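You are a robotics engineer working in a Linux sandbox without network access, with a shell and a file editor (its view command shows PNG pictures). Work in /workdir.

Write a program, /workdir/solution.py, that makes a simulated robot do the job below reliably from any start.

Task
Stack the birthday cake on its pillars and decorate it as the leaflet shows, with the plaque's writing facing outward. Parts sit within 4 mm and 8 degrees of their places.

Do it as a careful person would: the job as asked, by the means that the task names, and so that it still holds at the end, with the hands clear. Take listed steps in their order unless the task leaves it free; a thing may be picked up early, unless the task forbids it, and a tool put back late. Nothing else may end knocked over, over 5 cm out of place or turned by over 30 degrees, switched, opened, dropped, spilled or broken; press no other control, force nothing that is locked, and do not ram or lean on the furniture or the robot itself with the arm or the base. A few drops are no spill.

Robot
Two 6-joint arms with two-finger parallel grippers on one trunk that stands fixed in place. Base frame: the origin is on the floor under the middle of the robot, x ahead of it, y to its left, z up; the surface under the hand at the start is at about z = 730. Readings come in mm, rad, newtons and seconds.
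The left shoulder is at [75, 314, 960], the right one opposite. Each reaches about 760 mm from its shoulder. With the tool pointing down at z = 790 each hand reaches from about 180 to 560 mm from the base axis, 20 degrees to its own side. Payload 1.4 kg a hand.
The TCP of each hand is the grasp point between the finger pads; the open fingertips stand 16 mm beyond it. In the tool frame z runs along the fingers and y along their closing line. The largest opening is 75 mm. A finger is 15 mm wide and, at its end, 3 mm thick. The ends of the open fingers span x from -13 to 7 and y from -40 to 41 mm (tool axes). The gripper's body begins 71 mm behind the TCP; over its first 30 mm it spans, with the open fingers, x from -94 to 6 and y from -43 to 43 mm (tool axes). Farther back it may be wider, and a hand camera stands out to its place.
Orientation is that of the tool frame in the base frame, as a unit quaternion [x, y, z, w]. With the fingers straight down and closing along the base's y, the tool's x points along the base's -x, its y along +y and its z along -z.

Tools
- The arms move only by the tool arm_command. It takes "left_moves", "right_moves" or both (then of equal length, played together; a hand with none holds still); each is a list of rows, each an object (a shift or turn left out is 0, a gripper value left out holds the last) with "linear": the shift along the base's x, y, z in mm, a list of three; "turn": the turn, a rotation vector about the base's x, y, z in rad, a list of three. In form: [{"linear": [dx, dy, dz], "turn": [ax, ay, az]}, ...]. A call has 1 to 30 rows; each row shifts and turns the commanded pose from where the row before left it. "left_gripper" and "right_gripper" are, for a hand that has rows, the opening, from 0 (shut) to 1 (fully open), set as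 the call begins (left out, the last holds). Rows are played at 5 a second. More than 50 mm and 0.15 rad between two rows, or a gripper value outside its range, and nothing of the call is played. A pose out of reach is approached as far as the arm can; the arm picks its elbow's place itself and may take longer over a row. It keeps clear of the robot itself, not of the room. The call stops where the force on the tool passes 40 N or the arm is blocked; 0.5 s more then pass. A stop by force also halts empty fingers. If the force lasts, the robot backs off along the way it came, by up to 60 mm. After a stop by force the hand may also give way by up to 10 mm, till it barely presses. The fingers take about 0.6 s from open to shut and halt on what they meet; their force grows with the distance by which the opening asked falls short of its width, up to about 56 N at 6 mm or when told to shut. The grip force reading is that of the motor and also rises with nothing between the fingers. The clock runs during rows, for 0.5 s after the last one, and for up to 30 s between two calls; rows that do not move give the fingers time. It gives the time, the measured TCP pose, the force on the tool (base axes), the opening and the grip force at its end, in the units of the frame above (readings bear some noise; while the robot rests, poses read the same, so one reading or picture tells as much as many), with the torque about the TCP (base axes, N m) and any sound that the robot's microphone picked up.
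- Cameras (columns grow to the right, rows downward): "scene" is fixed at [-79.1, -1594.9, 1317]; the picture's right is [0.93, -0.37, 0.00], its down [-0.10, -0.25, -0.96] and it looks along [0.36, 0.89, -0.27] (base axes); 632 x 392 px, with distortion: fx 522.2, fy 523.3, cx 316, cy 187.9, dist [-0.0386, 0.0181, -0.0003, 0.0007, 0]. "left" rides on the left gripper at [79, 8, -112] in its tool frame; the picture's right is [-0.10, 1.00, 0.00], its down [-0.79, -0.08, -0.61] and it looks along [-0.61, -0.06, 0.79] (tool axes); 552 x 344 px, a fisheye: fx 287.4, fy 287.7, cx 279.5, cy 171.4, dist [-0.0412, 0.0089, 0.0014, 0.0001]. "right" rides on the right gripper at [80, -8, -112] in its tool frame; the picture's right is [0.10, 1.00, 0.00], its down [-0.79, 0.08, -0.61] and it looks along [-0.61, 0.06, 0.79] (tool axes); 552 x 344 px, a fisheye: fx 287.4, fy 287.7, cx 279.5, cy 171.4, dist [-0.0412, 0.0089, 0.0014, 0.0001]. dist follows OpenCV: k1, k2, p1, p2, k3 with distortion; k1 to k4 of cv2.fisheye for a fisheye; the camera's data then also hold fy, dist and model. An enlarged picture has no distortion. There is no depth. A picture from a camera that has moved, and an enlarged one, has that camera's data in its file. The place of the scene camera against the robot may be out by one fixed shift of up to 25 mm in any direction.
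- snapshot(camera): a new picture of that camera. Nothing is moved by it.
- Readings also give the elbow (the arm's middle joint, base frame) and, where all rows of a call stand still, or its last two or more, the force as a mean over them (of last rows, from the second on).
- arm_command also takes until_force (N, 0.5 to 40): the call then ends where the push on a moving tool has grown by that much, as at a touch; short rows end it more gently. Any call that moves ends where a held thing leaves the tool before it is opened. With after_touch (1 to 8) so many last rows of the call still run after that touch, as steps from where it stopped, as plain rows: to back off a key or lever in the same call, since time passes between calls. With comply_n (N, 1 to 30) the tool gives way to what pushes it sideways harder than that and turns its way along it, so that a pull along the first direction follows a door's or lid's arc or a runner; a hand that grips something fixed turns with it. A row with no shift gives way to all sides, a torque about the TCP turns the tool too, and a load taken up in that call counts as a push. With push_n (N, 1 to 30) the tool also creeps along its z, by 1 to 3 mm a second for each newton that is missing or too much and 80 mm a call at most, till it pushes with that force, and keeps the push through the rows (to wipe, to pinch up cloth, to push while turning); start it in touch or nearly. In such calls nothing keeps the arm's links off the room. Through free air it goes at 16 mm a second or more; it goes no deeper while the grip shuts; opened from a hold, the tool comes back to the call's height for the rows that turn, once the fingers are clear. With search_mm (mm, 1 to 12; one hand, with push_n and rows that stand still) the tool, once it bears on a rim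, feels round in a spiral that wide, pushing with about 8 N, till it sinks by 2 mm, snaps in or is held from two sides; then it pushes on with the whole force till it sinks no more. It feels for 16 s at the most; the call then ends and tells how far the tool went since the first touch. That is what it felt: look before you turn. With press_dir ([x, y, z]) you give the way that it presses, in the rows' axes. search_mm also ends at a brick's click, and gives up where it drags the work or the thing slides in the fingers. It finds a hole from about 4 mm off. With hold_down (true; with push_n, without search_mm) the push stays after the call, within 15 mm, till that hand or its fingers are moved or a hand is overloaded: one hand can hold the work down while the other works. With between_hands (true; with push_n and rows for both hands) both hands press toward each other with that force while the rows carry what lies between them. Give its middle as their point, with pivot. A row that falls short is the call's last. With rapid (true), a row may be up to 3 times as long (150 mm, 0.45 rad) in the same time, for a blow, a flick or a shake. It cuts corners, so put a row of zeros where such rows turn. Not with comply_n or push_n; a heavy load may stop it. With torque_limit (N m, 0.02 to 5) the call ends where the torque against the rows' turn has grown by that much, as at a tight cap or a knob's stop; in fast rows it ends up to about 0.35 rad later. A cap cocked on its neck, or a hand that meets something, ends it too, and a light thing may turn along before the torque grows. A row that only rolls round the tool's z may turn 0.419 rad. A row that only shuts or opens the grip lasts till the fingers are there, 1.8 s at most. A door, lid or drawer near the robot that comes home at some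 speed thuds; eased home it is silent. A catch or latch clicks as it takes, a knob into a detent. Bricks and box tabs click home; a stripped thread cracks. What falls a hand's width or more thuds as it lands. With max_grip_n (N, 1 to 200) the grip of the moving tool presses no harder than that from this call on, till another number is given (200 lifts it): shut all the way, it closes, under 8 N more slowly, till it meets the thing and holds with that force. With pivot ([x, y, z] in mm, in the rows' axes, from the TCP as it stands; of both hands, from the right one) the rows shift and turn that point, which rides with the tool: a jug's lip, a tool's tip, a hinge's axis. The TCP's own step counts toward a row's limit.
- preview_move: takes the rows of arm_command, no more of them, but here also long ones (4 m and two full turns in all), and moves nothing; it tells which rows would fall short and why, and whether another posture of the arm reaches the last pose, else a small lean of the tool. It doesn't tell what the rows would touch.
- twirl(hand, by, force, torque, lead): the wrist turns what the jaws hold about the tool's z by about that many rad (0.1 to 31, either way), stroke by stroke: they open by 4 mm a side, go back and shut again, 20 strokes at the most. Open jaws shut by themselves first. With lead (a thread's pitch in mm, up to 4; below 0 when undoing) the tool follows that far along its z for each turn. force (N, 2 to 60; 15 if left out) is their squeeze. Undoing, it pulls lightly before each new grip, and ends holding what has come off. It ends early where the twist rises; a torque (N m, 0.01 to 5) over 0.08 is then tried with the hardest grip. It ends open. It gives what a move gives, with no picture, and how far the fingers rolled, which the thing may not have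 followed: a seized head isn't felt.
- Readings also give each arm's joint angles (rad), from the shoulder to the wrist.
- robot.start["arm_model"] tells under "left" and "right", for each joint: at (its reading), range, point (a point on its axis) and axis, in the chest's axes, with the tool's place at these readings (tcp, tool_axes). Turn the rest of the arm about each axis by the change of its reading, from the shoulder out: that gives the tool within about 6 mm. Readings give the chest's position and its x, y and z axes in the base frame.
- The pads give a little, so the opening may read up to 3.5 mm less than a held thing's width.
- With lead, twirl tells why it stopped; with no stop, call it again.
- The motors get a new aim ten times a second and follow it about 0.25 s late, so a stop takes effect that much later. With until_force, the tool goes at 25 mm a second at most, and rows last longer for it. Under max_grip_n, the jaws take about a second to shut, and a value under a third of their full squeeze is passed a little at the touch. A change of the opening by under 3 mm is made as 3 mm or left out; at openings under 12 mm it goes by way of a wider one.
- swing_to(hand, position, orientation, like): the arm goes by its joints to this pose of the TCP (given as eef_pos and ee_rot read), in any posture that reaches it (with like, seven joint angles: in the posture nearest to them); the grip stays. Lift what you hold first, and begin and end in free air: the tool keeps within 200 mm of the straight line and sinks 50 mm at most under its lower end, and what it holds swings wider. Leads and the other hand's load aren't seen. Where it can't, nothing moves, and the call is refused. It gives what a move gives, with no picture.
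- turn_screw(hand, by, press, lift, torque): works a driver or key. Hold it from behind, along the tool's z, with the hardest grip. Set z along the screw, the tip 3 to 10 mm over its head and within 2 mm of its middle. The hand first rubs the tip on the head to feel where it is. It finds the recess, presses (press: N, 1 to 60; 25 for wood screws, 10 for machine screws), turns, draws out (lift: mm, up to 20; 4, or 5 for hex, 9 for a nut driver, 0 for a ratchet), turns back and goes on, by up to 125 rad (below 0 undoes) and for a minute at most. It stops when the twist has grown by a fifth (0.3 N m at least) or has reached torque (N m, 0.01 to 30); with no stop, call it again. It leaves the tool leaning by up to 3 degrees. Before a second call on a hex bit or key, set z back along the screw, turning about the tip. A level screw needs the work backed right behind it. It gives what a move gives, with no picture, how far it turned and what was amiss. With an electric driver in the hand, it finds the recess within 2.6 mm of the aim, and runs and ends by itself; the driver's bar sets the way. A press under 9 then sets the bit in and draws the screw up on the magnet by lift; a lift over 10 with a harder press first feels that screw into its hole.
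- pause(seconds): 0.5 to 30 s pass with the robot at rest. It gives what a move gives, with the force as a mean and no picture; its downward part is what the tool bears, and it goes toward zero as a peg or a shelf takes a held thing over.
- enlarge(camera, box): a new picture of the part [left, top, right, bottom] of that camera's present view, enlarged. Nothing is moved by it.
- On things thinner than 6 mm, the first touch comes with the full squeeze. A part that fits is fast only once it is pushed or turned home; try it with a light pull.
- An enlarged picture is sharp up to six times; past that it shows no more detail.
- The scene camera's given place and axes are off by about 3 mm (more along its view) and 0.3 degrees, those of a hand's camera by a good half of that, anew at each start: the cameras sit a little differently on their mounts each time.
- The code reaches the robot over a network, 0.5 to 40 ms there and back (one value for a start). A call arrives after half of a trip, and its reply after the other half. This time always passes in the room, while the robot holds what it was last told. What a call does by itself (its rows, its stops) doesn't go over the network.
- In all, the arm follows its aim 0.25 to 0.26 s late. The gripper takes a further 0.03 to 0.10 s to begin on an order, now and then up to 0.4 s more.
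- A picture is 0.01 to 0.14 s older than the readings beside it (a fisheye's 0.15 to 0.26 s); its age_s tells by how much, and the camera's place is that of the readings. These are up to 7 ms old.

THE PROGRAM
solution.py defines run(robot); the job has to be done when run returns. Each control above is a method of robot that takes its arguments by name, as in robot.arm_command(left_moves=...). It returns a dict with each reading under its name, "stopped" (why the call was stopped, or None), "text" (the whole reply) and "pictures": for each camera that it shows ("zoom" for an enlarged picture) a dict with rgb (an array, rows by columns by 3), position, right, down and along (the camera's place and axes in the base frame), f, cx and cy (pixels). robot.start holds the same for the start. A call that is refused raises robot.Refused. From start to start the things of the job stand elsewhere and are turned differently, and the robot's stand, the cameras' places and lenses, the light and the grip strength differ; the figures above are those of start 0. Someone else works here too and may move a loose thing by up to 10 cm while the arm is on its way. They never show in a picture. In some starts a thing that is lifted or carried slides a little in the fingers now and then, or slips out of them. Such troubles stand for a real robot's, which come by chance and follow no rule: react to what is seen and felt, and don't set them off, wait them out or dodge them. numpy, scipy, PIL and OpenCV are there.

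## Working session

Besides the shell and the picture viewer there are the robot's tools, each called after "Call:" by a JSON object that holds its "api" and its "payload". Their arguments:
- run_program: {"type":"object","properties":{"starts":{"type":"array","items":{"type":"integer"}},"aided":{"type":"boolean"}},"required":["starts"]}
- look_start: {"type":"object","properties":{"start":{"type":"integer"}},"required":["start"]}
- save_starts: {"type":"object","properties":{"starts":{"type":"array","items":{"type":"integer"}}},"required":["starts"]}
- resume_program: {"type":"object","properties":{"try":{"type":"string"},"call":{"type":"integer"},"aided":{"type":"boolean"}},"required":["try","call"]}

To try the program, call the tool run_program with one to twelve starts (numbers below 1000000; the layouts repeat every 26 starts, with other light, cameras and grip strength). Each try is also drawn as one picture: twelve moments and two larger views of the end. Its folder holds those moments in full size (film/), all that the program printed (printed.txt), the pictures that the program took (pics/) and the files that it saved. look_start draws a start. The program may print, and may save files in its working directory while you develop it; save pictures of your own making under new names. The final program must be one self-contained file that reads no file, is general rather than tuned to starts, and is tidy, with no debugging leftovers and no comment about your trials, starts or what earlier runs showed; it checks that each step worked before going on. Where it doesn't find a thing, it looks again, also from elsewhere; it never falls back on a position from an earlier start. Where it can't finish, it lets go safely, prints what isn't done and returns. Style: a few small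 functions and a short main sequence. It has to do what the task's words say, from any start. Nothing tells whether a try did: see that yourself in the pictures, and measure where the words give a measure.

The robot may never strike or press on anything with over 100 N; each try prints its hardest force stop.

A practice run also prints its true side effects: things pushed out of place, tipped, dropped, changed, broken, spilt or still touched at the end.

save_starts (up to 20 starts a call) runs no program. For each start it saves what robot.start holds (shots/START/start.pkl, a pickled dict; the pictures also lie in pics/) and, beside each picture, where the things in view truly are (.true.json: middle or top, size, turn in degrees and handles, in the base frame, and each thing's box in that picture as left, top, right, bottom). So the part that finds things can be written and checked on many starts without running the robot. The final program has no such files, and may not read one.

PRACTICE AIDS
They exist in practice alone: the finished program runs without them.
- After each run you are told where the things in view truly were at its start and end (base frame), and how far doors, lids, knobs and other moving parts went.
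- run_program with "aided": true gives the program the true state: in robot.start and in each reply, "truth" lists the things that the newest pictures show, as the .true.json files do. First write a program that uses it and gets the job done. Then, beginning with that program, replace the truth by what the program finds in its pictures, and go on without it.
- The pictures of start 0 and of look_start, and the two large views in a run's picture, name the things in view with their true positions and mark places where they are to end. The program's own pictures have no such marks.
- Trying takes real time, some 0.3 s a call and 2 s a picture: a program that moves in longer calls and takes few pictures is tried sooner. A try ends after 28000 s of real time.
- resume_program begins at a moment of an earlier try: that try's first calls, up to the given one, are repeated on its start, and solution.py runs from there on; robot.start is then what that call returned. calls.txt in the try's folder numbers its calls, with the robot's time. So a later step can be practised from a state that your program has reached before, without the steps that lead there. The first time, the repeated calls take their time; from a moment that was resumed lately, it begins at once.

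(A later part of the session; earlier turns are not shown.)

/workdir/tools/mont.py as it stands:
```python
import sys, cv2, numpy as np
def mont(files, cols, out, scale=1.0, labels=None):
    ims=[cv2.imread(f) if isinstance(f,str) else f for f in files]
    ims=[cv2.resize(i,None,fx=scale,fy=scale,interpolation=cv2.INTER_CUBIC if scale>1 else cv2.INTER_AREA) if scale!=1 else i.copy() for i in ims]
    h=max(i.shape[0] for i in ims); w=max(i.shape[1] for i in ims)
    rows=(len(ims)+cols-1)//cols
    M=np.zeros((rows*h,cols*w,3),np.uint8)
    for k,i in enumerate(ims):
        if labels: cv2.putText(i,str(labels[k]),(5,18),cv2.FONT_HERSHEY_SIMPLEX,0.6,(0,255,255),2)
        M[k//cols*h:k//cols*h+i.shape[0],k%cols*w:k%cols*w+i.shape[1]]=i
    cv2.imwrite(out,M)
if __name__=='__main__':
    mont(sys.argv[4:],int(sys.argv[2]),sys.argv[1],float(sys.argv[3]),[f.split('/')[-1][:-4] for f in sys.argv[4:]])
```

View /workdir/view/m1.png

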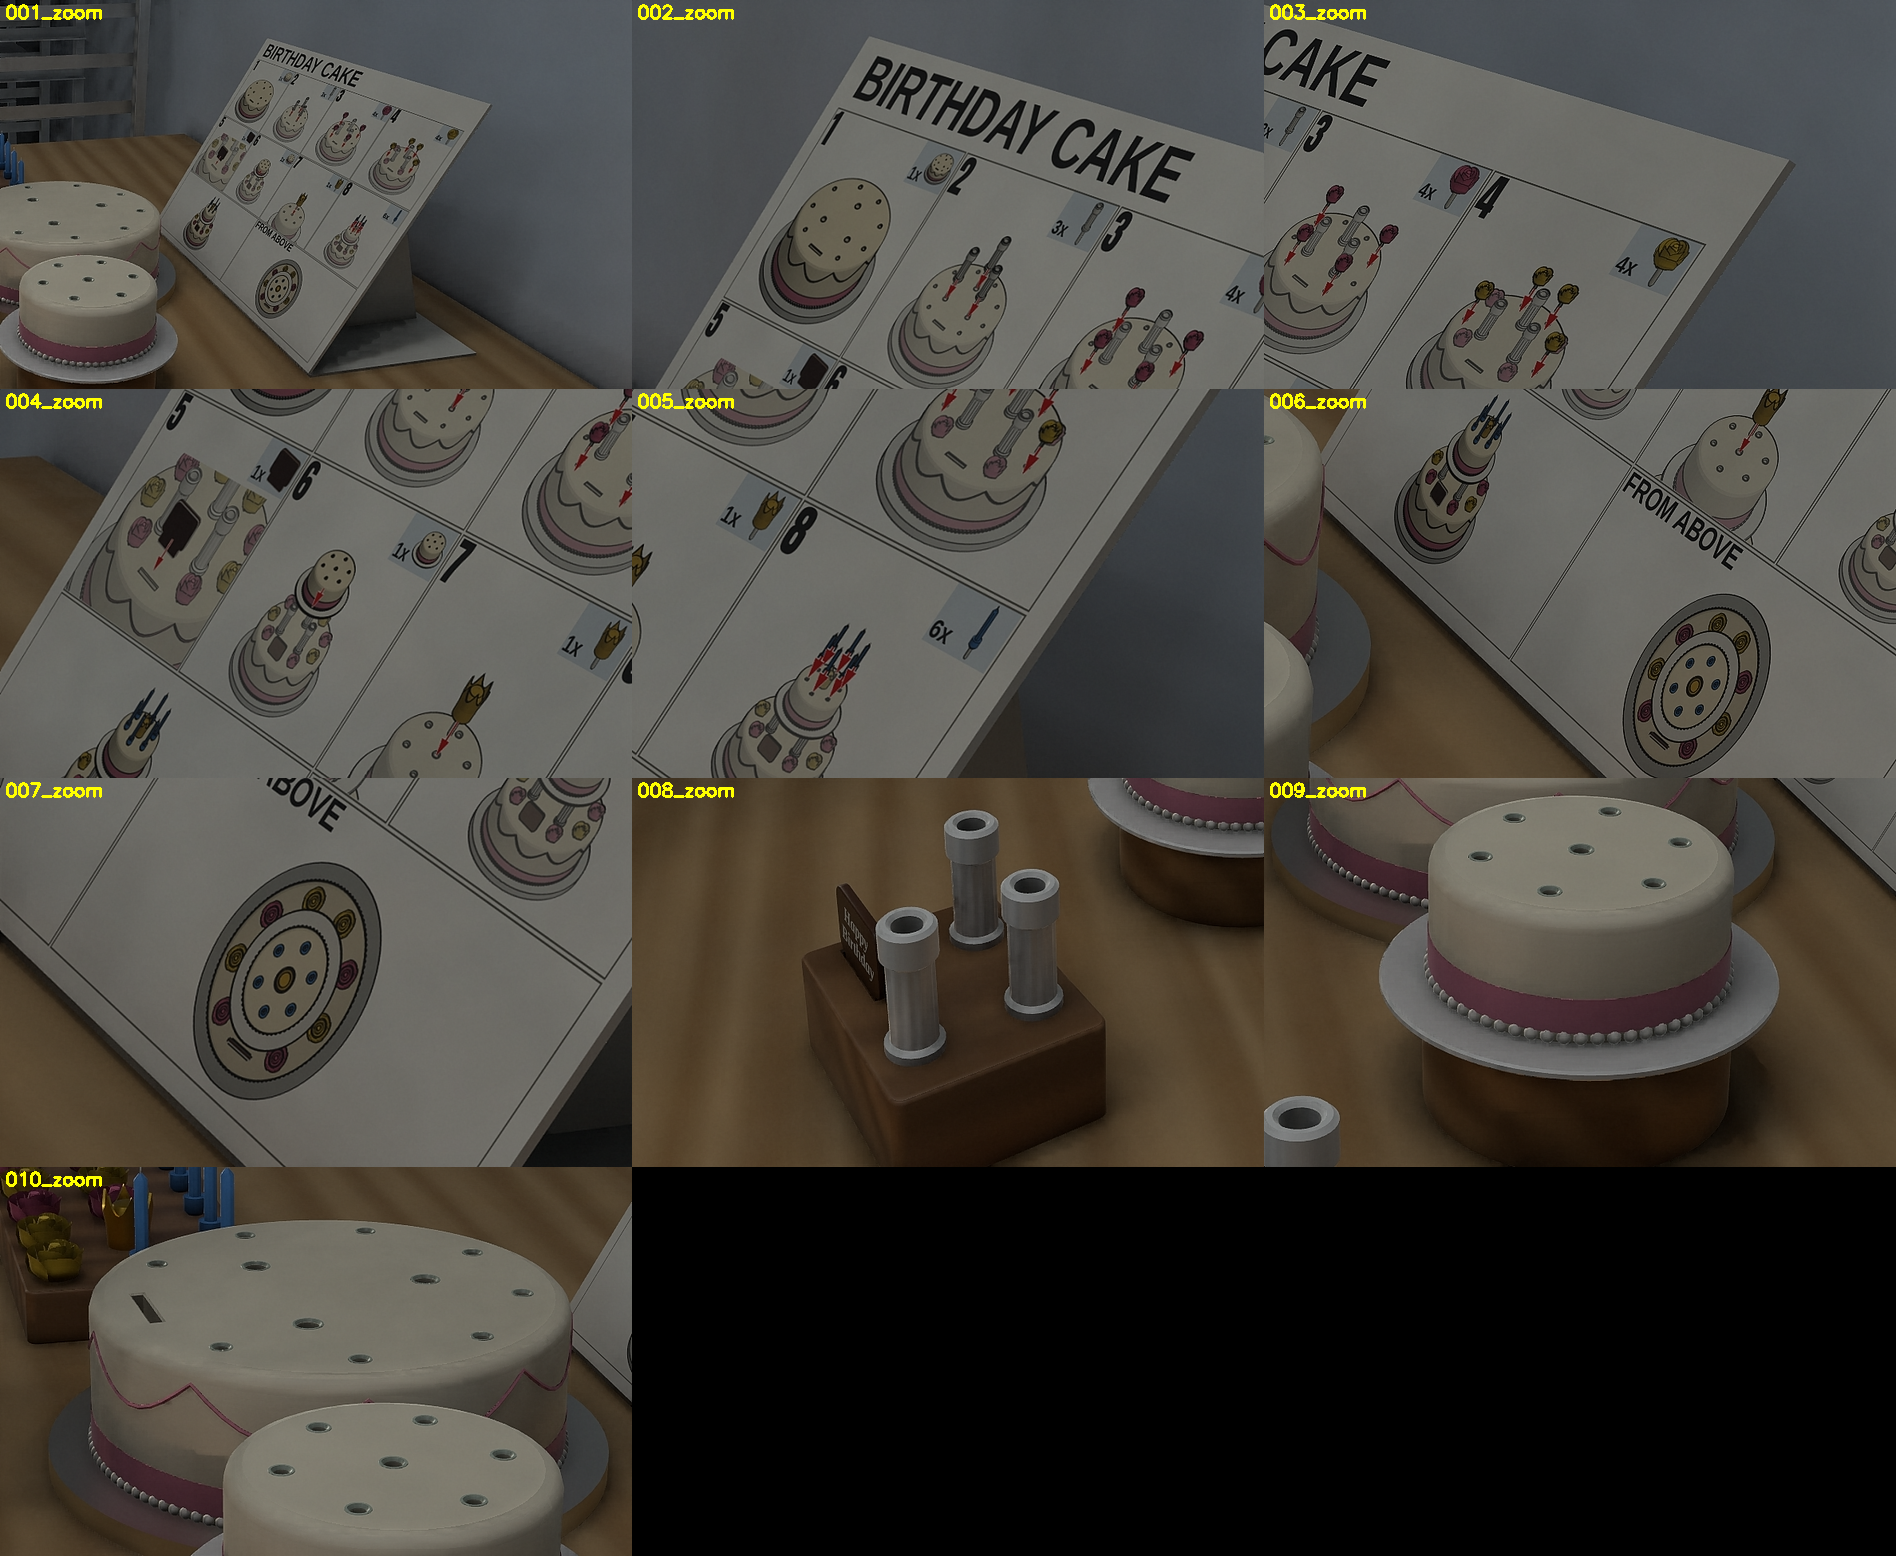

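View /workdir/runs/004_start3/film.png

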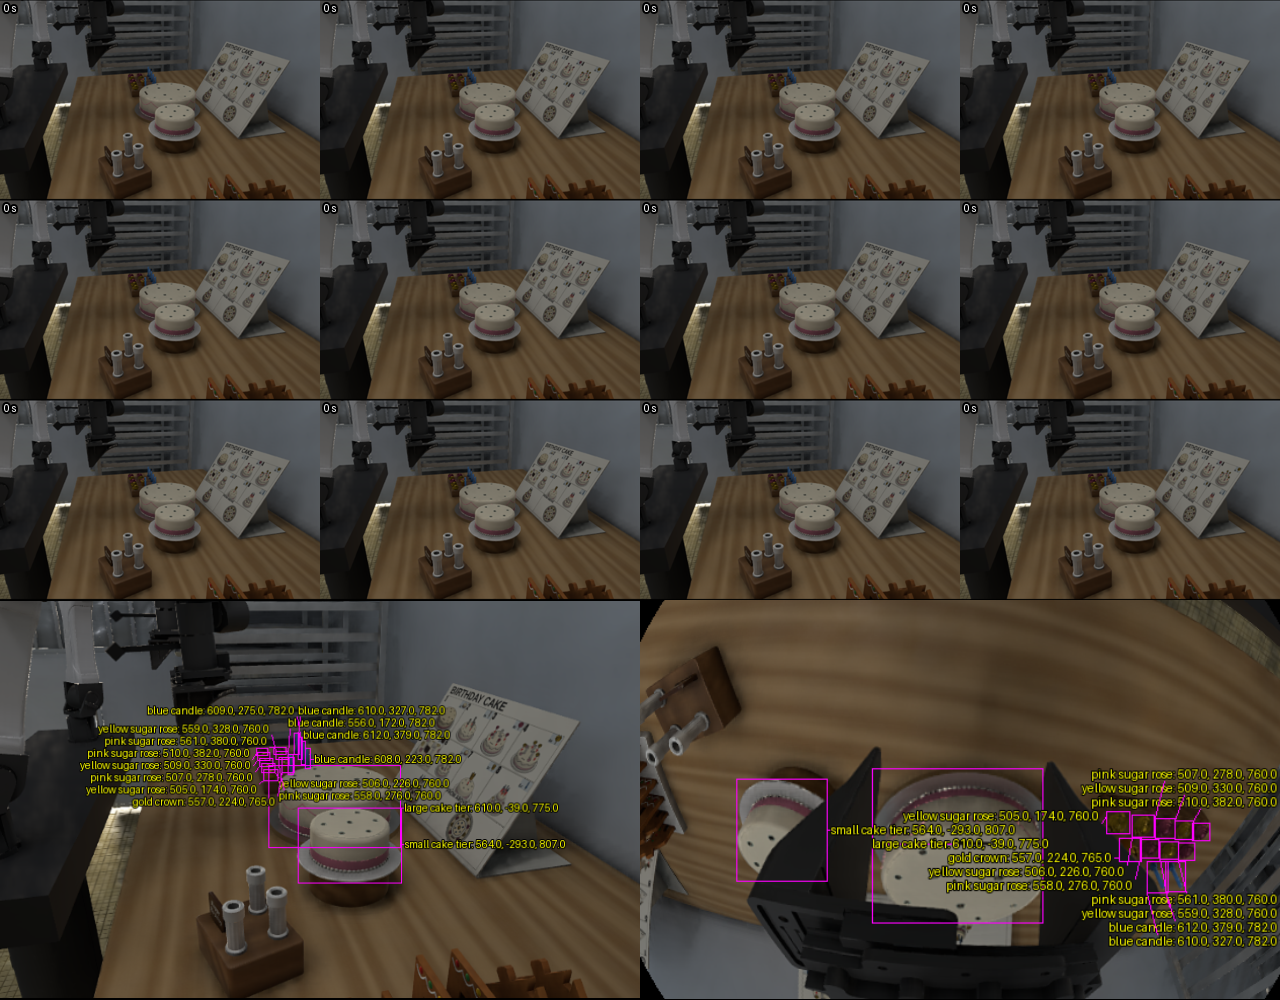

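```bash
cd /workdir; cat > tools/kin.py <<'E'
import numpy as np, pickle
from scipy.spatial.transform import Rotation as Rot
class Kin:
    def __init__(s,start,side):
        m=start['arm_model'][side]; k=[0,1,3,4,5,6]
        s.at=np.array(m['at'])[k]; s.rng=np.array(m['range'])[k]
        s.pt=np.array(m['point'])[k]+start['chest position']; s.ax=np.array(m['axis'])[k]; s.ax/=np.linalg.norm(s.ax,axis=1)[:,None]
        s.tcp=np.array(m['tcp'])+start['chest position']; s.R=Rot.from_matrix(np.array(m['tool_axes']).T).as_matrix()
    def fk(s,q,full=False):
        R=np.eye(3); t=np.zeros(3); P=[];A=[]
        for p,a,d in zip(s.pt,s.ax,q-s.at):
            P.append(R@p+t);A.append(R@a)
            r=Rot.from_rotvec(a*d).as_matrix(); t=t+R@(p-r@p); R=R@r
        if full: return R@s.tcp+t,R@s.R,np.array(P),np.array(A)
        return R@s.tcp+t,R@s.R
    def ik(s,p,R,q=None):
        q=s.at.copy() if q is None else q.copy()
        for _ in range(100):
            p0,R0,P,A=s.fk(q,True)
            e=np.r_[p-p0,200*Rot.from_matrix(R@R0.T).as_rotvec()]
            if np.linalg.norm(e)<0.05: break
            J=np.r_[np.cross(A,p0-P).T,200*A.T]
            dq=np.linalg.solve(J.T@J+25*np.eye(6),J.T@e); dq*=min(1,0.3/np.abs(dq).max())
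            q=np.clip(q+dq,s.rng[:,0],s.rng[:,1])
        return q,np.linalg.norm(e)
def ori(az,pitch,roll=0):
    return (Rot.from_euler('z',az)*Rot.from_euler('y',-pitch)*Rot.from_quat([0,1,0,0])*Rot.from_euler('z',roll)).as_matrix()
if __name__=='__main__':
    np.set_printoptions(precision=1,suppress=True)
    for st in (0,5,11):
      d=pickle.load(open(f'shots/{st}/start.pkl','rb'))
      for side in ('left','right'):
        k=Kin(d,side)
        p,R,P,A=k.fk(np.array([0,0,np.pi/2,0,np.pi/2,0]),True)
        print(side,p,R.round(3).tolist(),P.round(1).tolist(),A.round(3).tolist())
E
python3 tools/kin.py
cat > solution.py <<'E'
import numpy as np, cv2, time
from scipy.spatial.transform import Rotation as Rot
def row(l=(0,0,0),t=(0,0,0)): return {'linear':list(map(float,l)),'turn':list(map(float,t))}
def run(robot):
    t=time.time()
    r=robot.arm_command(right_moves=[row((20,0,0))]*4)
    print(time.time()-t, r['text'], list(r['pictures']), r.keys())
    for i in range(3):
        t=time.time()
        r=robot.arm_command(right_moves=[row()])
        print(time.time()-t, r['clock'],r['right_eef_pos'],r['right_ee_rot'],r['right_joint angles'], list(r['pictures']))
    for d in [1]*6+[-1]*8:
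        t=time.time()
        r=robot.arm_command(right_moves=[row((0,d,0))])
        print(round(time.time()-t,2),d, r['clock'],r['right_eef_pos'],r['right_ee_rot'],r['right_joint angles'],r['right_wrist_force'])
    t=time.time()
    r=robot.pause(seconds=1); print(time.time()-t,r['text'])
    t=time.time()
    r=robot.snapshot(camera='right'); print(time.time()-t,r['text'],r.keys())
    t=time.time()
    r=robot.enlarge(camera='right',box=[200,100,360,200]); print(time.time()-t,r['text'],{k:(v if k!='rgb' else v.shape) for k,v in r['pictures']['zoom'].items()})
    t=time.time()
    r=robot.preview_move(right_moves=[row((400,0,-100))]); print(time.time()-t,r)
    t=time.time()
    r=robot.swing_to(hand='right',position=[400,-100,950],orientation=[0,1,0,0]); print(time.time()-t,r['text'])
E
```

```text
left [ 565.2  300.2 1239.9] [[-0.0, 0.0, 1.0], [0.0, 1.0, -0.0], [-1.0, 0.0, -0.0]] [[59.9, 300.2, 919.0], [79.9, 300.2, 959.9], [79.9, 300.1, 1223.9], [324.8, 300.2, 1283.9], [398.9, 300.2, 1323.4], [434.1, 300.2, 1283.9]] [[0.0, 0.0, -1.0], [0.0, 1.0, 0.0], [0.0, 1.0, 0.0], [0.0, 1.0, -0.0], [0.0, -0.0, 1.0], [-1.0, 0.0, 0.0]]
right [ 565.3 -299.8 1240. ] [[0.0, -0.0, 1.0], [0.0, 1.0, 0.0], [-1.0, 0.0, 0.0]] [[59.9, -299.8, 919.0], [79.9, -299.8, 959.9], [79.9, -299.8, 1223.9], [324.9, -299.8, 1284.0], [398.9, -299.8, 1323.5], [434.2, -299.8, 1283.9]] [[0.0, 0.0, 1.0], [0.0, 1.0, 0.0], [0.0, 1.0, 0.0], [0.0, 1.0, 0.0], [0.0, -0.0, -1.0], [1.0, 0.0, 0.0]]
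left [ 565.3  299.9 1240.1] [[0.0, -0.0, 1.0], [-0.0, 1.0, 0.0], [-1.0, -0.0, 0.0]] [[60.0, 299.9, 919.3], [80.0, 299.9, 960.2], [80.0, 299.8, 1224.2], [325.1, 299.9, 1284.2], [399.0, 299.9, 1323.6], [434.4, 299.9, 1284.1]] [[0.0, 0.0, -1.0], [-0.0, 1.0, 0.0], [-0.0, 1.0, 0.0], [-0.0, 1.0, 0.0], [-0.0, -0.0, 1.0], [-1.0, -0.0, -0.0]]
right [ 565.4 -300.1 1240.2] [[-0.0, -0.0, 1.0], [-0.0, 1.0, 0.0], [-1.0, -0.0, -0.0]] [[60.0, -300.1, 919.3], [80.0, -300.1, 960.2], [80.0, -300.1, 1224.2], [325.0, -300.1, 1284.2], [399.0, -300.1, 1323.7], [434.3, -300.1, 1284.2]] [[0.0, 0.0, 1.0], [-0.0, 1.0, 0.0], [-0.0, 1.0, -0.0], [-0.0, 1.0, -0.0], [-0.0, -0.0, -1.0], [1.0, 0.0, -0.0]]
left [ 565.2  300.  1239.8] [[0.0, 0.0, 1.0], [0.0, 1.0, -0.0], [-1.0, 0.0, 0.0]] [[59.9, 300.0, 918.9], [79.9, 300.0, 959.8], [79.9, 300.0, 1223.8], [324.9, 300.0, 1283.8], [398.9, 300.0, 1323.4], [434.2, 300.0, 1283.8]] [[0.0, 0.0, -1.0], [0.0, 1.0, 0.0], [0.0, 1.0, -0.0], [0.0, 1.0, -0.0], [-0.0, 0.0, 1.0], [-1.0, 0.0, -0.0]]
right [ 565.2 -299.9 1239.8] [[0.0, -0.0, 1.0], [0.0, 1.0, 0.0], [-1.0, 0.0, 0.0]] [[59.9, -300.0, 918.9], [79.9, -300.0, 959.8], [79.9, -299.9, 1223.8], [324.9, -300.0, 1283.8], [399.0, -300.0, 1323.3], [434.2, -300.0, 1283.8]] [[0.0, 0.0, 1.0], [-0.0, 1.0, 0.0], [-0.0, 1.0, -0.0], [-0.0, 1.0, 0.0], [0.0, -0.0, -1.0], [1.0, 0.0, 0.0]]
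```

Call:
{"api": "run_program", "payload": {"starts": [2]}}

```text
start 2: the program ran to its end; ended at 16 s after 23 calls; force stops 0; side effects: none; picture: runs/005_start2/film.png
truly, at the start (base frame, mm): large cake tier middle [587.0, -20.0, 775.0], turned -89.0 degrees; small cake tier middle [552.0, -265.0, 807.0], turned -90.0 degrees; pink sugar rose middle [448.0, 371.0, 760.0], turned -88.0 degrees; yellow sugar rose middle [449.0, 319.0, 760.0], turned -88.0 degrees; pink sugar rose middle [451.0, 267.0, 760.0], turned -88.0 degrees; yellow sugar rose middle [453.0, 215.0, 760.0], turned -88.0 degrees; yellow sugar rose middle [454.0, 163.0, 760.0], turned -88.0 degrees; pink sugar rose middle [498.0, 373.0, 760.0], turned -88.0 degrees; yellow sugar rose middle [500.0, 321.0, 760.0], turned -88.0 degrees; pink sugar rose middle [502.0, 269.0, 760.0], turned -88.0 degrees; gold crown middle [504.0, 217.0, 765.0], turned -88.0 degrees; blue candle middle [505.0, 165.0, 782.0], turned -88.0 degrees; blue candle middle [549.0, 375.0, 782.0], turned -88.0 degrees; blue candle middle [551.0, 323.0, 782.0], turned -88.0 degrees; blue candle middle [553.0, 271.0, 782.0], turned -88.0 degrees; blue candle middle [555.0, 219.0, 782.0], turned -88.0 degrees
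truly, at the end (base frame, mm): large cake tier middle [587.0, -20.0, 775.0], turned -89.0 degrees; small cake tier middle [552.0, -265.0, 807.0], turned -90.0 degrees; pink sugar rose middle [448.0, 371.0, 760.0], turned -88.0 degrees; yellow sugar rose middle [449.0, 319.0, 760.0], turned -88.0 degrees; pink sugar rose middle [451.0, 267.0, 760.0], turned -88.0 degrees; yellow sugar rose middle [453.0, 215.0, 760.0], turned -88.0 degrees; yellow sugar rose middle [454.0, 163.0, 760.0], turned -88.0 degrees; pink sugar rose middle [498.0, 373.0, 760.0], turned -88.0 degrees; yellow sugar rose middle [500.0, 321.0, 760.0], turned -88.0 degrees; pink sugar rose middle [502.0, 269.0, 760.0], turned -88.0 degrees; gold crown middle [504.0, 217.0, 765.0], turned -88.0 degrees; blue candle middle [505.0, 165.0, 782.0], turned -88.0 degrees; blue candle middle [549.0, 375.0, 782.0], turned -88.0 degrees; blue candle middle [551.0, 323.0, 782.0], turned -88.0 degrees; blue candle middle [553.0, 271.0, 782.0], turned -88.0 degrees; blue candle middle [555.0, 219.0, 782.0], turned -88.0 degrees
.583, 0.625] [-0.1, -0.3, -0.7]
0.42 -1 13.2 [310.9, -87.8, 1019.1] [-0.004, 1.0, 0.002, 0.014] [0.63, 0.353, 0.0, 1.248, 1.517, 1.583, 0.623] [0.0, 0.5, 0.8]
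0.6497945785522461 clock: 14.8
left_eef_pos: [234.9, 496.2, 977.5]
left_ee_rot: [-0.008, 1.0, 0.003, -0.007]
left_wrist_force: [0.0, 0.0, -0.7]
left_mean force: [0.01, 0.15, 0.09]
left_moment: [0.03, -0.01, 0.02]
left_gripper_width: 75.0
left_finger_force: 0.0
left_joint angles: [-0.724, 0.091, 0.0, 1.744, 1.316, 1.585, -0.71]
left_elbow: [92.9, 328.9, 1223.0]
right_eef_pos: [311.0, -87.9, 1019.1]
right_ee_rot: [-0.004, 1.0, 0.002, 0.014]
right_wrist_force: [-0.1, 0.3, 0.3]
right_mean force: [0.0, 0.36, 0.22]
right_moment: [0.02, -0.04, 0.02]
right_gripper_width: 75.0
right_finger_force: 0.1
right_joint angles: [0.63, 0.353, 0.0, 1.248, 1.517, 1.583, 0.623]
right_elbow: [149.7, -235.0, 1207.8]
chest position: [-0.1, -0.1, 960.0]
chest axes: [[1.0, 0.0, 0.0], [0.0, 1.0, 0.0], [0.0, 0.0, 1.0]]
1.472900629043579 taken dict_keys(['stopped', 'text', 'taken', 'pictures'])
1.1254198551177979 3.27 times; it has an f, cx and cy of its own {'position': array([ 229.4,  -96.2, 1129.2]), 'right': array([-0.1055,  0.9944,  0.0026]), 'down': array([0.7701, 0.08  , 0.6328]), 'along': array([ 0.6291,  0.0688, -0.7743]), 'f': 939.7, 'cx': 274.1, 'cy': 350.5, 'age_s': 0.212, 'rgb': (552, 552, 3)}
0.2277669906616211 {'stopped': None, 'text': 'right hand would fall short: row 1 (row 1: joint 4 at its end (1 is at the shoulder); short by 367.0 mm and 0.0 rad; no clear posture reaches the last pose from here)', 'right hand would fall short': 'row 1 (row 1: joint 4 at its end (1 is at the shoulder); short by 367.0 mm and 0.0 rad; no clear posture reaches the last pose from here)', 'pictures': {}}
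0.507897138595581 clock: 15.7
left_eef_pos: [234.9, 496.2, 977.5]
left_ee_rot: [-0.008, 1.0, 0.003, -0.007]
left_wrist_force: [0.4, -0.9, -0.4]
left_moment: [0.03, 0.01, 0.02]
left_gripper_width: 75.0
left_finger_force: 0.1
left_joint angles: [-0.724, 0.091, 0.0, 1.744, 1.316, 1.585, -0.71]
left_elbow: [92.9, 328.9, 1223.0]
right_eef_pos: [391.4, -105.7, 944.5]
right_ee_rot: [0.012, 1.0, -0.016, -0.016]
right_wrist_force: [-2.2, -2.1, -1.5]
right_moment: [-0.02, 0.06, -0.04]
right_gripper_width: 75.0
right_finger_force: 0.0
right_joint angles: [0.48, 0.654, 0.0, 1.103, 1.428, 1.585, 0.506]
right_elbow: [220.0, -216.1, 1169.1]
chest position: [-0.0, -0.1, 960.0]
chest axes: [[1.0, 0.0, -0.0001], [0.0, 1.0, 0.0], [0.0001, 0.0, 1.0]]
```

```bash
cd /workdir; cat runs/$(ls runs | tail -1)/printed.txt; ls runs/$(ls runs | tail -1)/pics | head -30
```

```text
0.6581101417541504 clock: 1.2
left_eef_pos: [234.9, 496.2, 977.5]
left_ee_rot: [-0.008, 1.0, 0.003, -0.007]
left_wrist_force: [0.1, -0.7, 0.4]
left_moment: [0.03, 0.02, 0.02]
left_gripper_width: 75.0
left_finger_force: 0.0
left_joint angles: [-0.724, 0.091, 0.0, 1.744, 1.316, 1.585, -0.71]
left_elbow: [92.9, 328.9, 1223.0]
right_eef_pos: [308.3, -88.3, 1019.7]
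right_ee_rot: [-0.001, 1.0, 0.003, 0.014]
right_wrist_force: [-2.5, -1.8, -1.4]
right_moment: [0.03, -0.04, 0.0]
right_gripper_width: 75.0
right_finger_force: 0.0
right_joint angles: [0.634, 0.339, 0.0, 1.264, 1.513, 1.583, 0.632]
right_elbow: [147.0, -235.9, 1209.1]
right hand out of reach, approached as far as the arm can: row 3 (row 3: joint 4 at its end (1 is at the shoulder); short by 10.0 mm and 0.0 rad)
right joints allow a turn about the tool's z of: [1.396, -0.349]
chest position: [-0.1, -0.1, 960.0]
chest axes: [[1.0, 0.0, 0.0], [0.0, 1.0, 0.0], [0.0, 0.0, 1.0]] [] dict_keys(['stopped', 'text', 'clock', 'left_eef_pos', 'left_ee_rot', 'left_wrist_force', 'left_moment', 'left_gripper_width', 'left_finger_force', 'left_joint angles', 'left_elbow', 'right_eef_pos', 'right_ee_rot', 'right_wrist_force', 'right_moment', 'right_gripper_width', 'right_finger_force', 'right_joint angles', 'right_elbow', 'right hand out of reach, approached as far as the arm can', "right joints allow a turn about the tool's z of", 'chest position', 'chest axes', 'pictures'])
0.385775089263916 1.9 [307.6, -89.1, 1019.8] [-0.003, 1.0, 0.002, 0.013] [0.634, 0.339, 0.0, 1.264, 1.517, 1.583, 0.627] []
0.44440269470214844 2.6 [307.6, -89.1, 1019.9] [-0.003, 1.0, 0.002, 0.013] [0.634, 0.339, 0.0, 1.264, 1.517, 1.583, 0.627] []
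0.39316749572753906 3.3 [307.7, -89.1, 1019.9] [-0.003, 1.0, 0.002, 0.013] [0.634, 0.339, 0.0, 1.264, 1.517, 1.583, 0.627] []
0.38 1 4.0 [308.3, -88.7, 1020.5] [-0.003, 1.0, 0.003, 0.014] [0.634, 0.339, 0.0, 1.26, 1.517, 1.583, 0.627] [-2.7, -1.3, -1.5]
0.37 1 4.7 [308.5, -88.2, 1019.8] [-0.004, 1.0, 0.002, 0.013] [0.634, 0.344, 0.0, 1.257, 1.517, 1.583, 0.627] [-2.5, -1.3, -2.0]
0.37 1 5.4 [308.7, -87.9, 1019.5] [-0.004, 1.0, 0.002, 0.013] [0.634, 0.346, 0.0, 1.257, 1.517, 1.583, 0.627] [-2.0, -2.0, -2.1]
0.97 1 6.1 [308.5, -87.2, 1019.8] [-0.004, 1.0, 0.002, 0.013] [0.635, 0.346, 0.0, 1.255, 1.518, 1.583, 0.627] [-1.7, -2.1, -1.8]
0.46 1 6.8 [308.8, -86.7, 1019.4] [-0.004, 1.0, 0.002, 0.013] [0.637, 0.349, 0.0, 1.251, 1.518, 1.583, 0.628] [-2.5, -1.8, -1.8]
0.47 1 7.6 [309.2, -86.0, 1019.0] [-0.005, 1.0, 0.002, 0.013] [0.637, 0.353, 0.0, 1.248, 1.518, 1.583, 0.628] [-2.8, -0.9, -2.1]
0.48 -1 8.3 [309.3, -86.1, 1019.0] [-0.004, 1.0, 0.002, 0.013] [0.637, 0.353, 0.0, 1.248, 1.518, 1.583, 0.628] [-2.7, -1.9, -2.3]
0.5 -1 9.0 [309.4, -86.1, 1019.1] [-0.004, 1.0, 0.002, 0.013] [0.637, 0.353, 0.0, 1.248, 1.518, 1.583, 0.628] [-1.5, -1.9, -0.9]
0.54 -1 9.7 [310.1, -86.4, 1019.3] [-0.004, 1.0, 0.002, 0.013] [0.635, 0.353, 0.0, 1.248, 1.518, 1.583, 0.627] [-2.1, -1.8, -0.9]
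0.49 -1 10.4 [310.5, -86.7, 1019.3] [-0.003, 1.0, 0.002, 0.014] [0.634, 0.353, 0.0, 1.248, 1.518, 1.583, 0.627] [-1.0, -0.9, -1.1]
0.48 -1 11.1 [310.6, -86.9, 1019.3] [-0.003, 1.0, 0.002, 0.014] [0.634, 0.353, 0.0, 1.248, 1.517, 1.583, 0.627] [-0.9, -0.1, -0.5]
1.06 -1 11.8 [310.6, -86.9, 1019.3] [-0.003, 1.0, 0.002, 0.014] [0.632, 0.353, 0.0, 1.248, 1.517, 1.583, 0.627] [-0.8, -0.2, -0.7]
0.5 -1 12.5 [310.5, -87.1, 1019.3] [-0.004, 1.0, 0.002, 0.014] [0.632, 0.353, 0.0, 1.248, 1.517, 1.583, 0.625] [-0.1, -0.3, -0.7]
0.42 -1 13.2 [310.9, -87.8, 1019.1] [-0.004, 1.0, 0.002, 0.014] [0.63, 0.353, 0.0, 1.248, 1.517, 1.583, 0.623] [0.0, 0.5, 0.8]
0.6497945785522461 clock: 14.8
left_eef_pos: [234.9, 496.2, 977.5]
left_ee_rot: [-0.008, 1.0, 0.003, -0.007]
left_wrist_force: [0.0, 0.0, -0.7]
left_mean force: [0.01, 0.15, 0.09]
left_moment: [0.03, -0.01, 0.02]
left_gripper_width: 75.0
left_finger_force: 0.0
left_joint angles: [-0.724, 0.091, 0.0, 1.744, 1.316, 1.585, -0.71]
left_elbow: [92.9, 328.9, 1223.0]
right_eef_pos: [311.0, -87.9, 1019.1]
right_ee_rot: [-0.004, 1.0, 0.002, 0.014]
right_wrist_force: [-0.1, 0.3, 0.3]
right_mean force: [0.0, 0.36, 0.22]
right_moment: [0.02, -0.04, 0.02]
right_gripper_width: 75.0
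right_finger_force: 0.1
right_joint angles: [0.63, 0.353, 0.0, 1.248, 1.517, 1.583, 0.623]
right_elbow: [149.7, -235.0, 1207.8]
chest position: [-0.1, -0.1, 960.0]
chest axes: [[1.0, 0.0, 0.0], [0.0, 1.0, 0.0], [0.0, 0.0, 1.0]]
1.472900629043579 taken dict_keys(['stopped', 'text', 'taken', 'pictures'])
1.1254198551177979 3.27 times; it has an f, cx and cy of its own {'position': array([ 229.4,  -96.2, 1129.2]), 'right': array([-0.1055,  0.9944,  0.0026]), 'down': array([0.7701, 0.08  , 0.6328]), 'along': array([ 0.6291,  0.0688, -0.7743]), 'f': 939.7, 'cx': 274.1, 'cy': 350.5, 'age_s': 0.212, 'rgb': (552, 552, 3)}
0.2277669906616211 {'stopped': None, 'text': 'right hand would fall short: row 1 (row 1: joint 4 at its end (1 is at the shoulder); short by 367.0 mm and 0.0 rad; no clear posture reaches the last pose from here)', 'right hand would fall short': 'row 1 (row 1: joint 4 at its end (1 is at the shoulder); short by 367.0 mm and 0.0 rad; no clear posture reaches the last pose from here)', 'pictures': {}}
0.507897138595581 clock: 15.7
left_eef_pos: [234.9, 496.2, 977.5]
left_ee_rot: [-0.008, 1.0, 0.003, -0.007]
left_wrist_force: [0.4, -0.9, -0.4]
left_moment: [0.03, 0.01, 0.02]
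left_gripper_width: 75.0
left_finger_force: 0.1
left_joint angles: [-0.724, 0.091, 0.0, 1.744, 1.316, 1.585, -0.71]
left_elbow: [92.9, 328.9, 1223.0]
right_eef_pos: [391.4, -105.7, 944.5]
right_ee_rot: [0.012, 1.0, -0.016, -0.016]
right_wrist_force: [-2.2, -2.1, -1.5]
right_moment: [-0.02, 0.06, -0.04]
right_gripper_width: 75.0
right_finger_force: 0.0
right_joint angles: [0.48, 0.654, 0.0, 1.103, 1.428, 1.585, 0.506]
right_elbow: [220.0, -216.1, 1169.1]
chest position: [-0.0, -0.1, 960.0]
chest axes: [[1.0, 0.0, -0.0001], [0.0, 1.0, 0.0], [0.0001, 0.0, 1.0]]
000_left.json
000_left.png
000_right.json
000_right.png
000_scene.json
000_scene.png
022_right.json
022_right.png
023_zoom.json
023_zoom.png
```

```bash
cd /workdir; cat > tools/base.py <<'E'
import numpy as np, cv2, time
from scipy.spatial.transform import Rotation as Rot
np.set_printoptions(precision=1,suppress=True,linewidth=200)
def row(l=(0,0,0),t=(0,0,0)): return {'linear':list(map(float,l)),'turn':list(map(float,t))}
def ori(az,pitch,roll=0):
    return (Rot.from_euler('z',az,degrees=True)*Rot.from_euler('y',-pitch,degrees=True)*Rot.from_quat([0,1,0,0])*Rot.from_euler('z',roll,degrees=True)).as_matrix()
BASE={'left':np.array([60,300.]),'right':np.array([60,-300.])}
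def azof(side,p): d=np.array(p[:2])-BASE[side]; return np.degrees(np.arctan2(d[1],d[0]))
class H:
    def __init__(s,robot): s.robot=robot; s.r=robot.start
    def pose(s,side): return np.array(s.r[side+'_eef_pos']),Rot.from_quat(s.r[side+'_ee_rot']).as_matrix()
    def show(s,side,tag=''):
        r=s.r
        extra=[l for l in r['text'].split('\n') if not l.startswith(('left_','right_','chest','clock'))]
        print(tag,r['clock'],side,r[side+'_eef_pos'],r[side+'_ee_rot'],'F',r[side+'_wrist_force'],'w',r[side+'_gripper_width'],r[side+'_finger_force'],'q',r[side+'_joint angles'],r['stopped'],extra)
    def swing(s,side,p,R):
        s.r=s.robot.swing_to(hand=side,position=list(map(float,p)),orientation=Rot.from_matrix(R).as_quat().tolist()); s.show(side,'swing')
    def move(s,side,d=(0,0,0),t=(0,0,0),step=25,grip=None,hold=0,**kw):
        d=np.array(d,float);t=np.array(t,float)
        n=int(max(1,np.ceil(np.linalg.norm(d)/step),np.ceil(np.linalg.norm(t)/0.1)))
        if grip is not None: kw[side+'_gripper']=grip
        s.r=s.robot.arm_command(**{side+'_moves':[row(d/n,t/n)]*n+[row()]*hold},**kw); s.show(side,'move')
    def goto(s,side,p,R,**kw):
        p0,R0=s.pose(side); s.move(side,np.array(p)-p0,Rot.from_matrix(R@R0.T).as_rotvec(),**kw)
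    def zoom_at(s,cam,pic,P,half):
        d=np.array(P)-pic['position']; z=d@pic['along']; u=pic['cx']+pic['f']*(d@pic['right'])/z; v=pic['cy']+pic['f']*(d@pic['down'])/z
        h=half*pic['f']/z; H_,W_=pic['rgb'].shape[:2]
        return s.robot.enlarge(camera=cam,box=[max(0,int(u-h*1.6)),max(0,int(v-h)),min(W_,int(u+h*1.6)),min(H_,int(v+h))])
def thing(r,name): return [np.array(t['centre']) for t in r['truth'] if t['name']==name]
E
cat tools/base.py > solution.py; cat >> solution.py <<'E'
def run(robot):
    h=H(robot); sc=robot.start['pictures']['scene']
    c=thing(robot.start,'large cake tier')[0]
    h.move('right',grip=0,hold=2)
    robot.snapshot(camera='right')
    p=c+[-190,0,0]; az=azof('right',p)
    h.swing('right',[p[0],p[1],900],ori(az,25))
    h.goto('right',[p[0],p[1],790],ori(az,25))
    h.zoom_at('scene',sc,p+[0,0,80],150)
    h.move('right',[0,0,-60],until_force=8,step=5)
    h.move('right',[0,0,3])
    h.zoom_at('scene',sc,p+[20,0,-20],70)
    robot.snapshot(camera='right')
    for i in range(8):
        h.move('right',[10,0,0],until_force=20,step=5)
        if h.r['stopped']: break
    h.zoom_at('scene',sc,p+[20,0,-20],70)
    h.move('right',[-30,0,100])
    robot.snapshot(camera='right')
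E
cat > tools/last.sh <<'E'
#!/bin/bash
echo /workdir/runs/$(ls /workdir/runs | tail -${1:-1} | head -1)
E
chmod +x tools/last.sh
```

```text
(no output)
```

Call:
{"api": "run_program", "payload": {"starts": [8], "aided": true}}

```text
start 8: the program ran to its end; ended at 16 s after 20 calls; force stops 0; side effects: none; picture: runs/006_start8/film.png
truly, at the start (base frame, mm): large cake tier middle [590.0, -30.0, 775.0], turned -86.0 degrees; small cake tier middle [526.0, -300.0, 807.0], turned -88.0 degrees; pink sugar rose middle [482.0, 399.0, 760.0], turned -103.0 degrees; yellow sugar rose middle [471.0, 349.0, 760.0], turned -103.0 degrees; pink sugar rose middle [459.0, 298.0, 760.0], turned -103.0 degrees; yellow sugar rose middle [447.0, 247.0, 760.0], turned -103.0 degrees; yellow sugar rose middle [436.0, 197.0, 760.0], turned -103.0 degrees; pink sugar rose middle [532.0, 388.0, 760.0], turned -103.0 degrees; yellow sugar rose middle [520.0, 337.0, 760.0], turned -103.0 degrees; pink sugar rose middle [509.0, 287.0, 760.0], turned -103.0 degrees; gold crown middle [497.0, 236.0, 765.0], turned -103.0 degrees; blue candle middle [485.0, 185.0, 782.0], turned -103.0 degrees; blue candle middle [582.0, 376.0, 782.0], turned -103.0 degrees; blue candle middle [570.0, 326.0, 782.0], turned -103.0 degrees; blue candle middle [558.0, 275.0, 782.0], turned -103.0 degrees; blue candle middle [547.0, 224.0, 782.0], turned -103.0 degrees
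truly, at the end (base frame, mm): large cake tier middle [519.0, 6.0, 773.0], turned -87.0 degrees; small cake tier middle [526.0, -300.0, 807.0], turned -88.0 degrees; pink sugar rose middle [482.0, 399.0, 760.0], turned -103.0 degrees; yellow sugar rose middle [471.0, 349.0, 760.0], turned -103.0 degrees; pink sugar rose middle [459.0, 298.0, 760.0], turned -103.0 degrees; yellow sugar rose middle [447.0, 247.0, 760.0], turned -103.0 degrees; yellow sugar rose middle [436.0, 197.0, 760.0], turned -103.0 degrees; pink sugar rose middle [532.0, 388.0, 760.0], turned -103.0 degrees; yellow sugar rose middle [520.0, 337.0, 760.0], turned -103.0 degrees; pink sugar rose middle [509.0, 287.0, 760.0], turned -103.0 degrees; gold crown middle [497.0, 236.0, 765.0], turned -103.0 degrees; blue candle middle [485.0, 185.0, 782.0], turned -103.0 degrees; blue candle middle [582.0, 376.0, 782.0], turned -103.0 degrees; blue candle middle [570.0, 326.0, 782.0], turned -103.0 degrees; blue candle middle [558.0, 275.0, 782.0], turned -103.0 degrees; blue candle middle [547.0, 224.0, 782.0], turned -103.0 degrees
w lies on the row's line, as far along as the tool got ["right joints allow a turn about the tool's z of: [2.094, -2.094]", "stopped in row 5 (right hand): the force on the tool changed by as much as was asked; the commanded pose now lies on the row's line, as far along as the tool got"]
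move 6.9 right [392.1, -14.0, 815.2] [-0.358, 0.904, 0.103, 0.209] F [-1.4, 0.7, -0.3] w 0.0 0.1 q [0.691, 0.546, 0.0, 1.836, 0.293, 1.508, -0.047] None ["right joints allow a turn about the tool's z of: [2.094, -2.094]"]
move 7.9 right [393.1, -15.4, 818.9] [-0.357, 0.906, 0.101, 0.203] F [-4.0, -1.4, 0.1] w 0.0 0.0 q [0.686, 0.548, 0.0, 1.813, 0.328, 1.503, -0.049] None ["right joints allow a turn about the tool's z of: [2.094, -1.92]"]
move 8.8 right [394.8, -16.4, 819.0] [-0.358, 0.909, 0.105, 0.188] F [-5.0, -2.5, 2.2] w 0.0 0.0 q [0.675, 0.567, 0.0, 1.772, 0.377, 1.485, -0.054] None ["right joints allow a turn about the tool's z of: [2.094, -1.92]"]
move 9.7 right [397.6, -17.6, 819.1] [-0.359, 0.911, 0.107, 0.174] F [-7.1, -2.5, 2.9] w 0.0 0.1 q [0.663, 0.588, 0.0, 1.73, 0.424, 1.466, -0.065] None ["right joints allow a turn about the tool's z of: [2.094, -1.92]"]
move 10.7 right [400.9, -18.6, 819.1] [-0.359, 0.912, 0.11, 0.162] F [-7.7, -4.6, 5.3] w 0.0 0.2 q [0.653, 0.611, 0.0, 1.688, 0.466, 1.45, -0.077] None ["right joints allow a turn about the tool's z of: [2.094, -1.92]"]
move 11.6 right [404.7, -19.6, 819.3] [-0.36, 0.914, 0.112, 0.148] F [-9.8, -4.1, 5.9] w 0.0 0.2 q [0.641, 0.639, 0.0, 1.635, 0.517, 1.435, -0.086] None ["right joints allow a turn about the tool's z of: [2.269, -1.92]"]
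move 12.5 right [408.5, -20.7, 819.1] [-0.36, 0.916, 0.114, 0.138] F [-9.9, -3.6, 5.9] w 0.0 0.1 q [0.63, 0.663, 0.0, 1.593, 0.557, 1.422, -0.096] None ["right joints allow a turn about the tool's z of: [2.269, -1.92]"]
move 13.5 right [411.7, -21.4, 819.0] [-0.359, 0.918, 0.116, 0.124] F [-11.4, -4.0, 6.9] w 0.0 0.1 q [0.62, 0.693, 0.0, 1.538, 0.609, 1.408, -0.103] None ["right joints allow a turn about the tool's z of: [2.269, -1.92]"]
move 14.4 right [414.5, -22.4, 819.2] [-0.359, 0.919, 0.117, 0.111] F [-12.2, -4.7, 7.7] w 0.0 0.1 q [0.611, 0.721, 0.0, 1.487, 0.656, 1.396, -0.11] None ["right joints allow a turn about the tool's z of: [2.269, -1.92]"]
move 16.0 right [444.1, -13.0, 906.9] [-0.359, 0.904, 0.107, 0.205] F [-0.1, 0.1, -0.2] w 0.0 0.2 q [0.616, 0.578, 0.0, 1.389, 0.717, 1.463, -0.115] None ["right joints allow a turn about the tool's z of: [2.269, -1.92]"]
```

```bash
cd /workdir; L=$(tools/last.sh); cat $L/printed.txt;  python3 tools/mont.py view/m1.png 3 1 $(ls $L/pics/*.png | grep -v 000_)
```

```text
move 1.6 right [264.9, -52.2, 980.9] [-0.008, 1.0, 0.007, -0.004] F [0.4, 0.6, -0.6] w 0.0 39.4 q [0.778, 0.302, 0.0, 1.473, 1.361, 1.557, 0.763] None ["right joints allow a turn about the tool's z of: [1.222, -2.967]"]
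swing 2.6 right [386.3, -34.6, 902.1] [-0.291, 0.938, 0.072, 0.175] F [1.3, 0.3, 0.4] w 0.0 38.9 q [0.672, 0.417, 0.0, 1.632, 0.712, 1.564, 0.073] None []
move 4.2 right [395.2, -19.6, 815.9] [-0.352, 0.908, 0.092, 0.207] F [-5.8, -0.6, 6.2] w 0.0 39.3 q [0.684, 0.546, 0.0, 1.827, 0.311, 1.525, -0.045] None ["right joints allow a turn about the tool's z of: [2.094, -1.92]"]
move 6.1 right [392.4, -13.8, 815.2] [-0.357, 0.904, 0.102, 0.211] F [-0.9, -1.8, 1.2] w 0.0 0.0 q [0.691, 0.546, 0.0, 1.836, 0.291, 1.508, -0.047] stopped in row 5 (right hand): the force on the tool changed by as much as was asked; the commanded pose now lies on the row's line, as far along as the tool got ["right joints allow a turn about the tool's z of: [2.094, -2.094]", "stopped in row 5 (right hand): the force on the tool changed by as much as was asked; the commanded pose now lies on the row's line, as far along as the tool got"]
move 6.9 right [392.1, -14.0, 815.2] [-0.358, 0.904, 0.103, 0.209] F [-1.4, 0.7, -0.3] w 0.0 0.1 q [0.691, 0.546, 0.0, 1.836, 0.293, 1.508, -0.047] None ["right joints allow a turn about the tool's z of: [2.094, -2.094]"]
move 7.9 right [393.1, -15.4, 818.9] [-0.357, 0.906, 0.101, 0.203] F [-4.0, -1.4, 0.1] w 0.0 0.0 q [0.686, 0.548, 0.0, 1.813, 0.328, 1.503, -0.049] None ["right joints allow a turn about the tool's z of: [2.094, -1.92]"]
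move 8.8 right [394.8, -16.4, 819.0] [-0.358, 0.909, 0.105, 0.188] F [-5.0, -2.5, 2.2] w 0.0 0.0 q [0.675, 0.567, 0.0, 1.772, 0.377, 1.485, -0.054] None ["right joints allow a turn about the tool's z of: [2.094, -1.92]"]
move 9.7 right [397.6, -17.6, 819.1] [-0.359, 0.911, 0.107, 0.174] F [-7.1, -2.5, 2.9] w 0.0 0.1 q [0.663, 0.588, 0.0, 1.73, 0.424, 1.466, -0.065] None ["right joints allow a turn about the tool's z of: [2.094, -1.92]"]
move 10.7 right [400.9, -18.6, 819.1] [-0.359, 0.912, 0.11, 0.162] F [-7.7, -4.6, 5.3] w 0.0 0.2 q [0.653, 0.611, 0.0, 1.688, 0.466, 1.45, -0.077] None ["right joints allow a turn about the tool's z of: [2.094, -1.92]"]
move 11.6 right [404.7, -19.6, 819.3] [-0.36, 0.914, 0.112, 0.148] F [-9.8, -4.1, 5.9] w 0.0 0.2 q [0.641, 0.639, 0.0, 1.635, 0.517, 1.435, -0.086] None ["right joints allow a turn about the tool's z of: [2.269, -1.92]"]
move 12.5 right [408.5, -20.7, 819.1] [-0.36, 0.916, 0.114, 0.138] F [-9.9, -3.6, 5.9] w 0.0 0.1 q [0.63, 0.663, 0.0, 1.593, 0.557, 1.422, -0.096] None ["right joints allow a turn about the tool's z of: [2.269, -1.92]"]
move 13.5 right [411.7, -21.4, 819.0] [-0.359, 0.918, 0.116, 0.124] F [-11.4, -4.0, 6.9] w 0.0 0.1 q [0.62, 0.693, 0.0, 1.538, 0.609, 1.408, -0.103] None ["right joints allow a turn about the tool's z of: [2.269, -1.92]"]
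move 14.4 right [414.5, -22.4, 819.2] [-0.359, 0.919, 0.117, 0.111] F [-12.2, -4.7, 7.7] w 0.0 0.1 q [0.611, 0.721, 0.0, 1.487, 0.656, 1.396, -0.11] None ["right joints allow a turn about the tool's z of: [2.269, -1.92]"]
move 16.0 right [444.1, -13.0, 906.9] [-0.359, 0.904, 0.107, 0.205] F [-0.1, 0.1, -0.2] w 0.0 0.2 q [0.616, 0.578, 0.0, 1.389, 0.717, 1.463, -0.115] None ["right joints allow a turn about the tool's z of: [2.269, -1.92]"]
```

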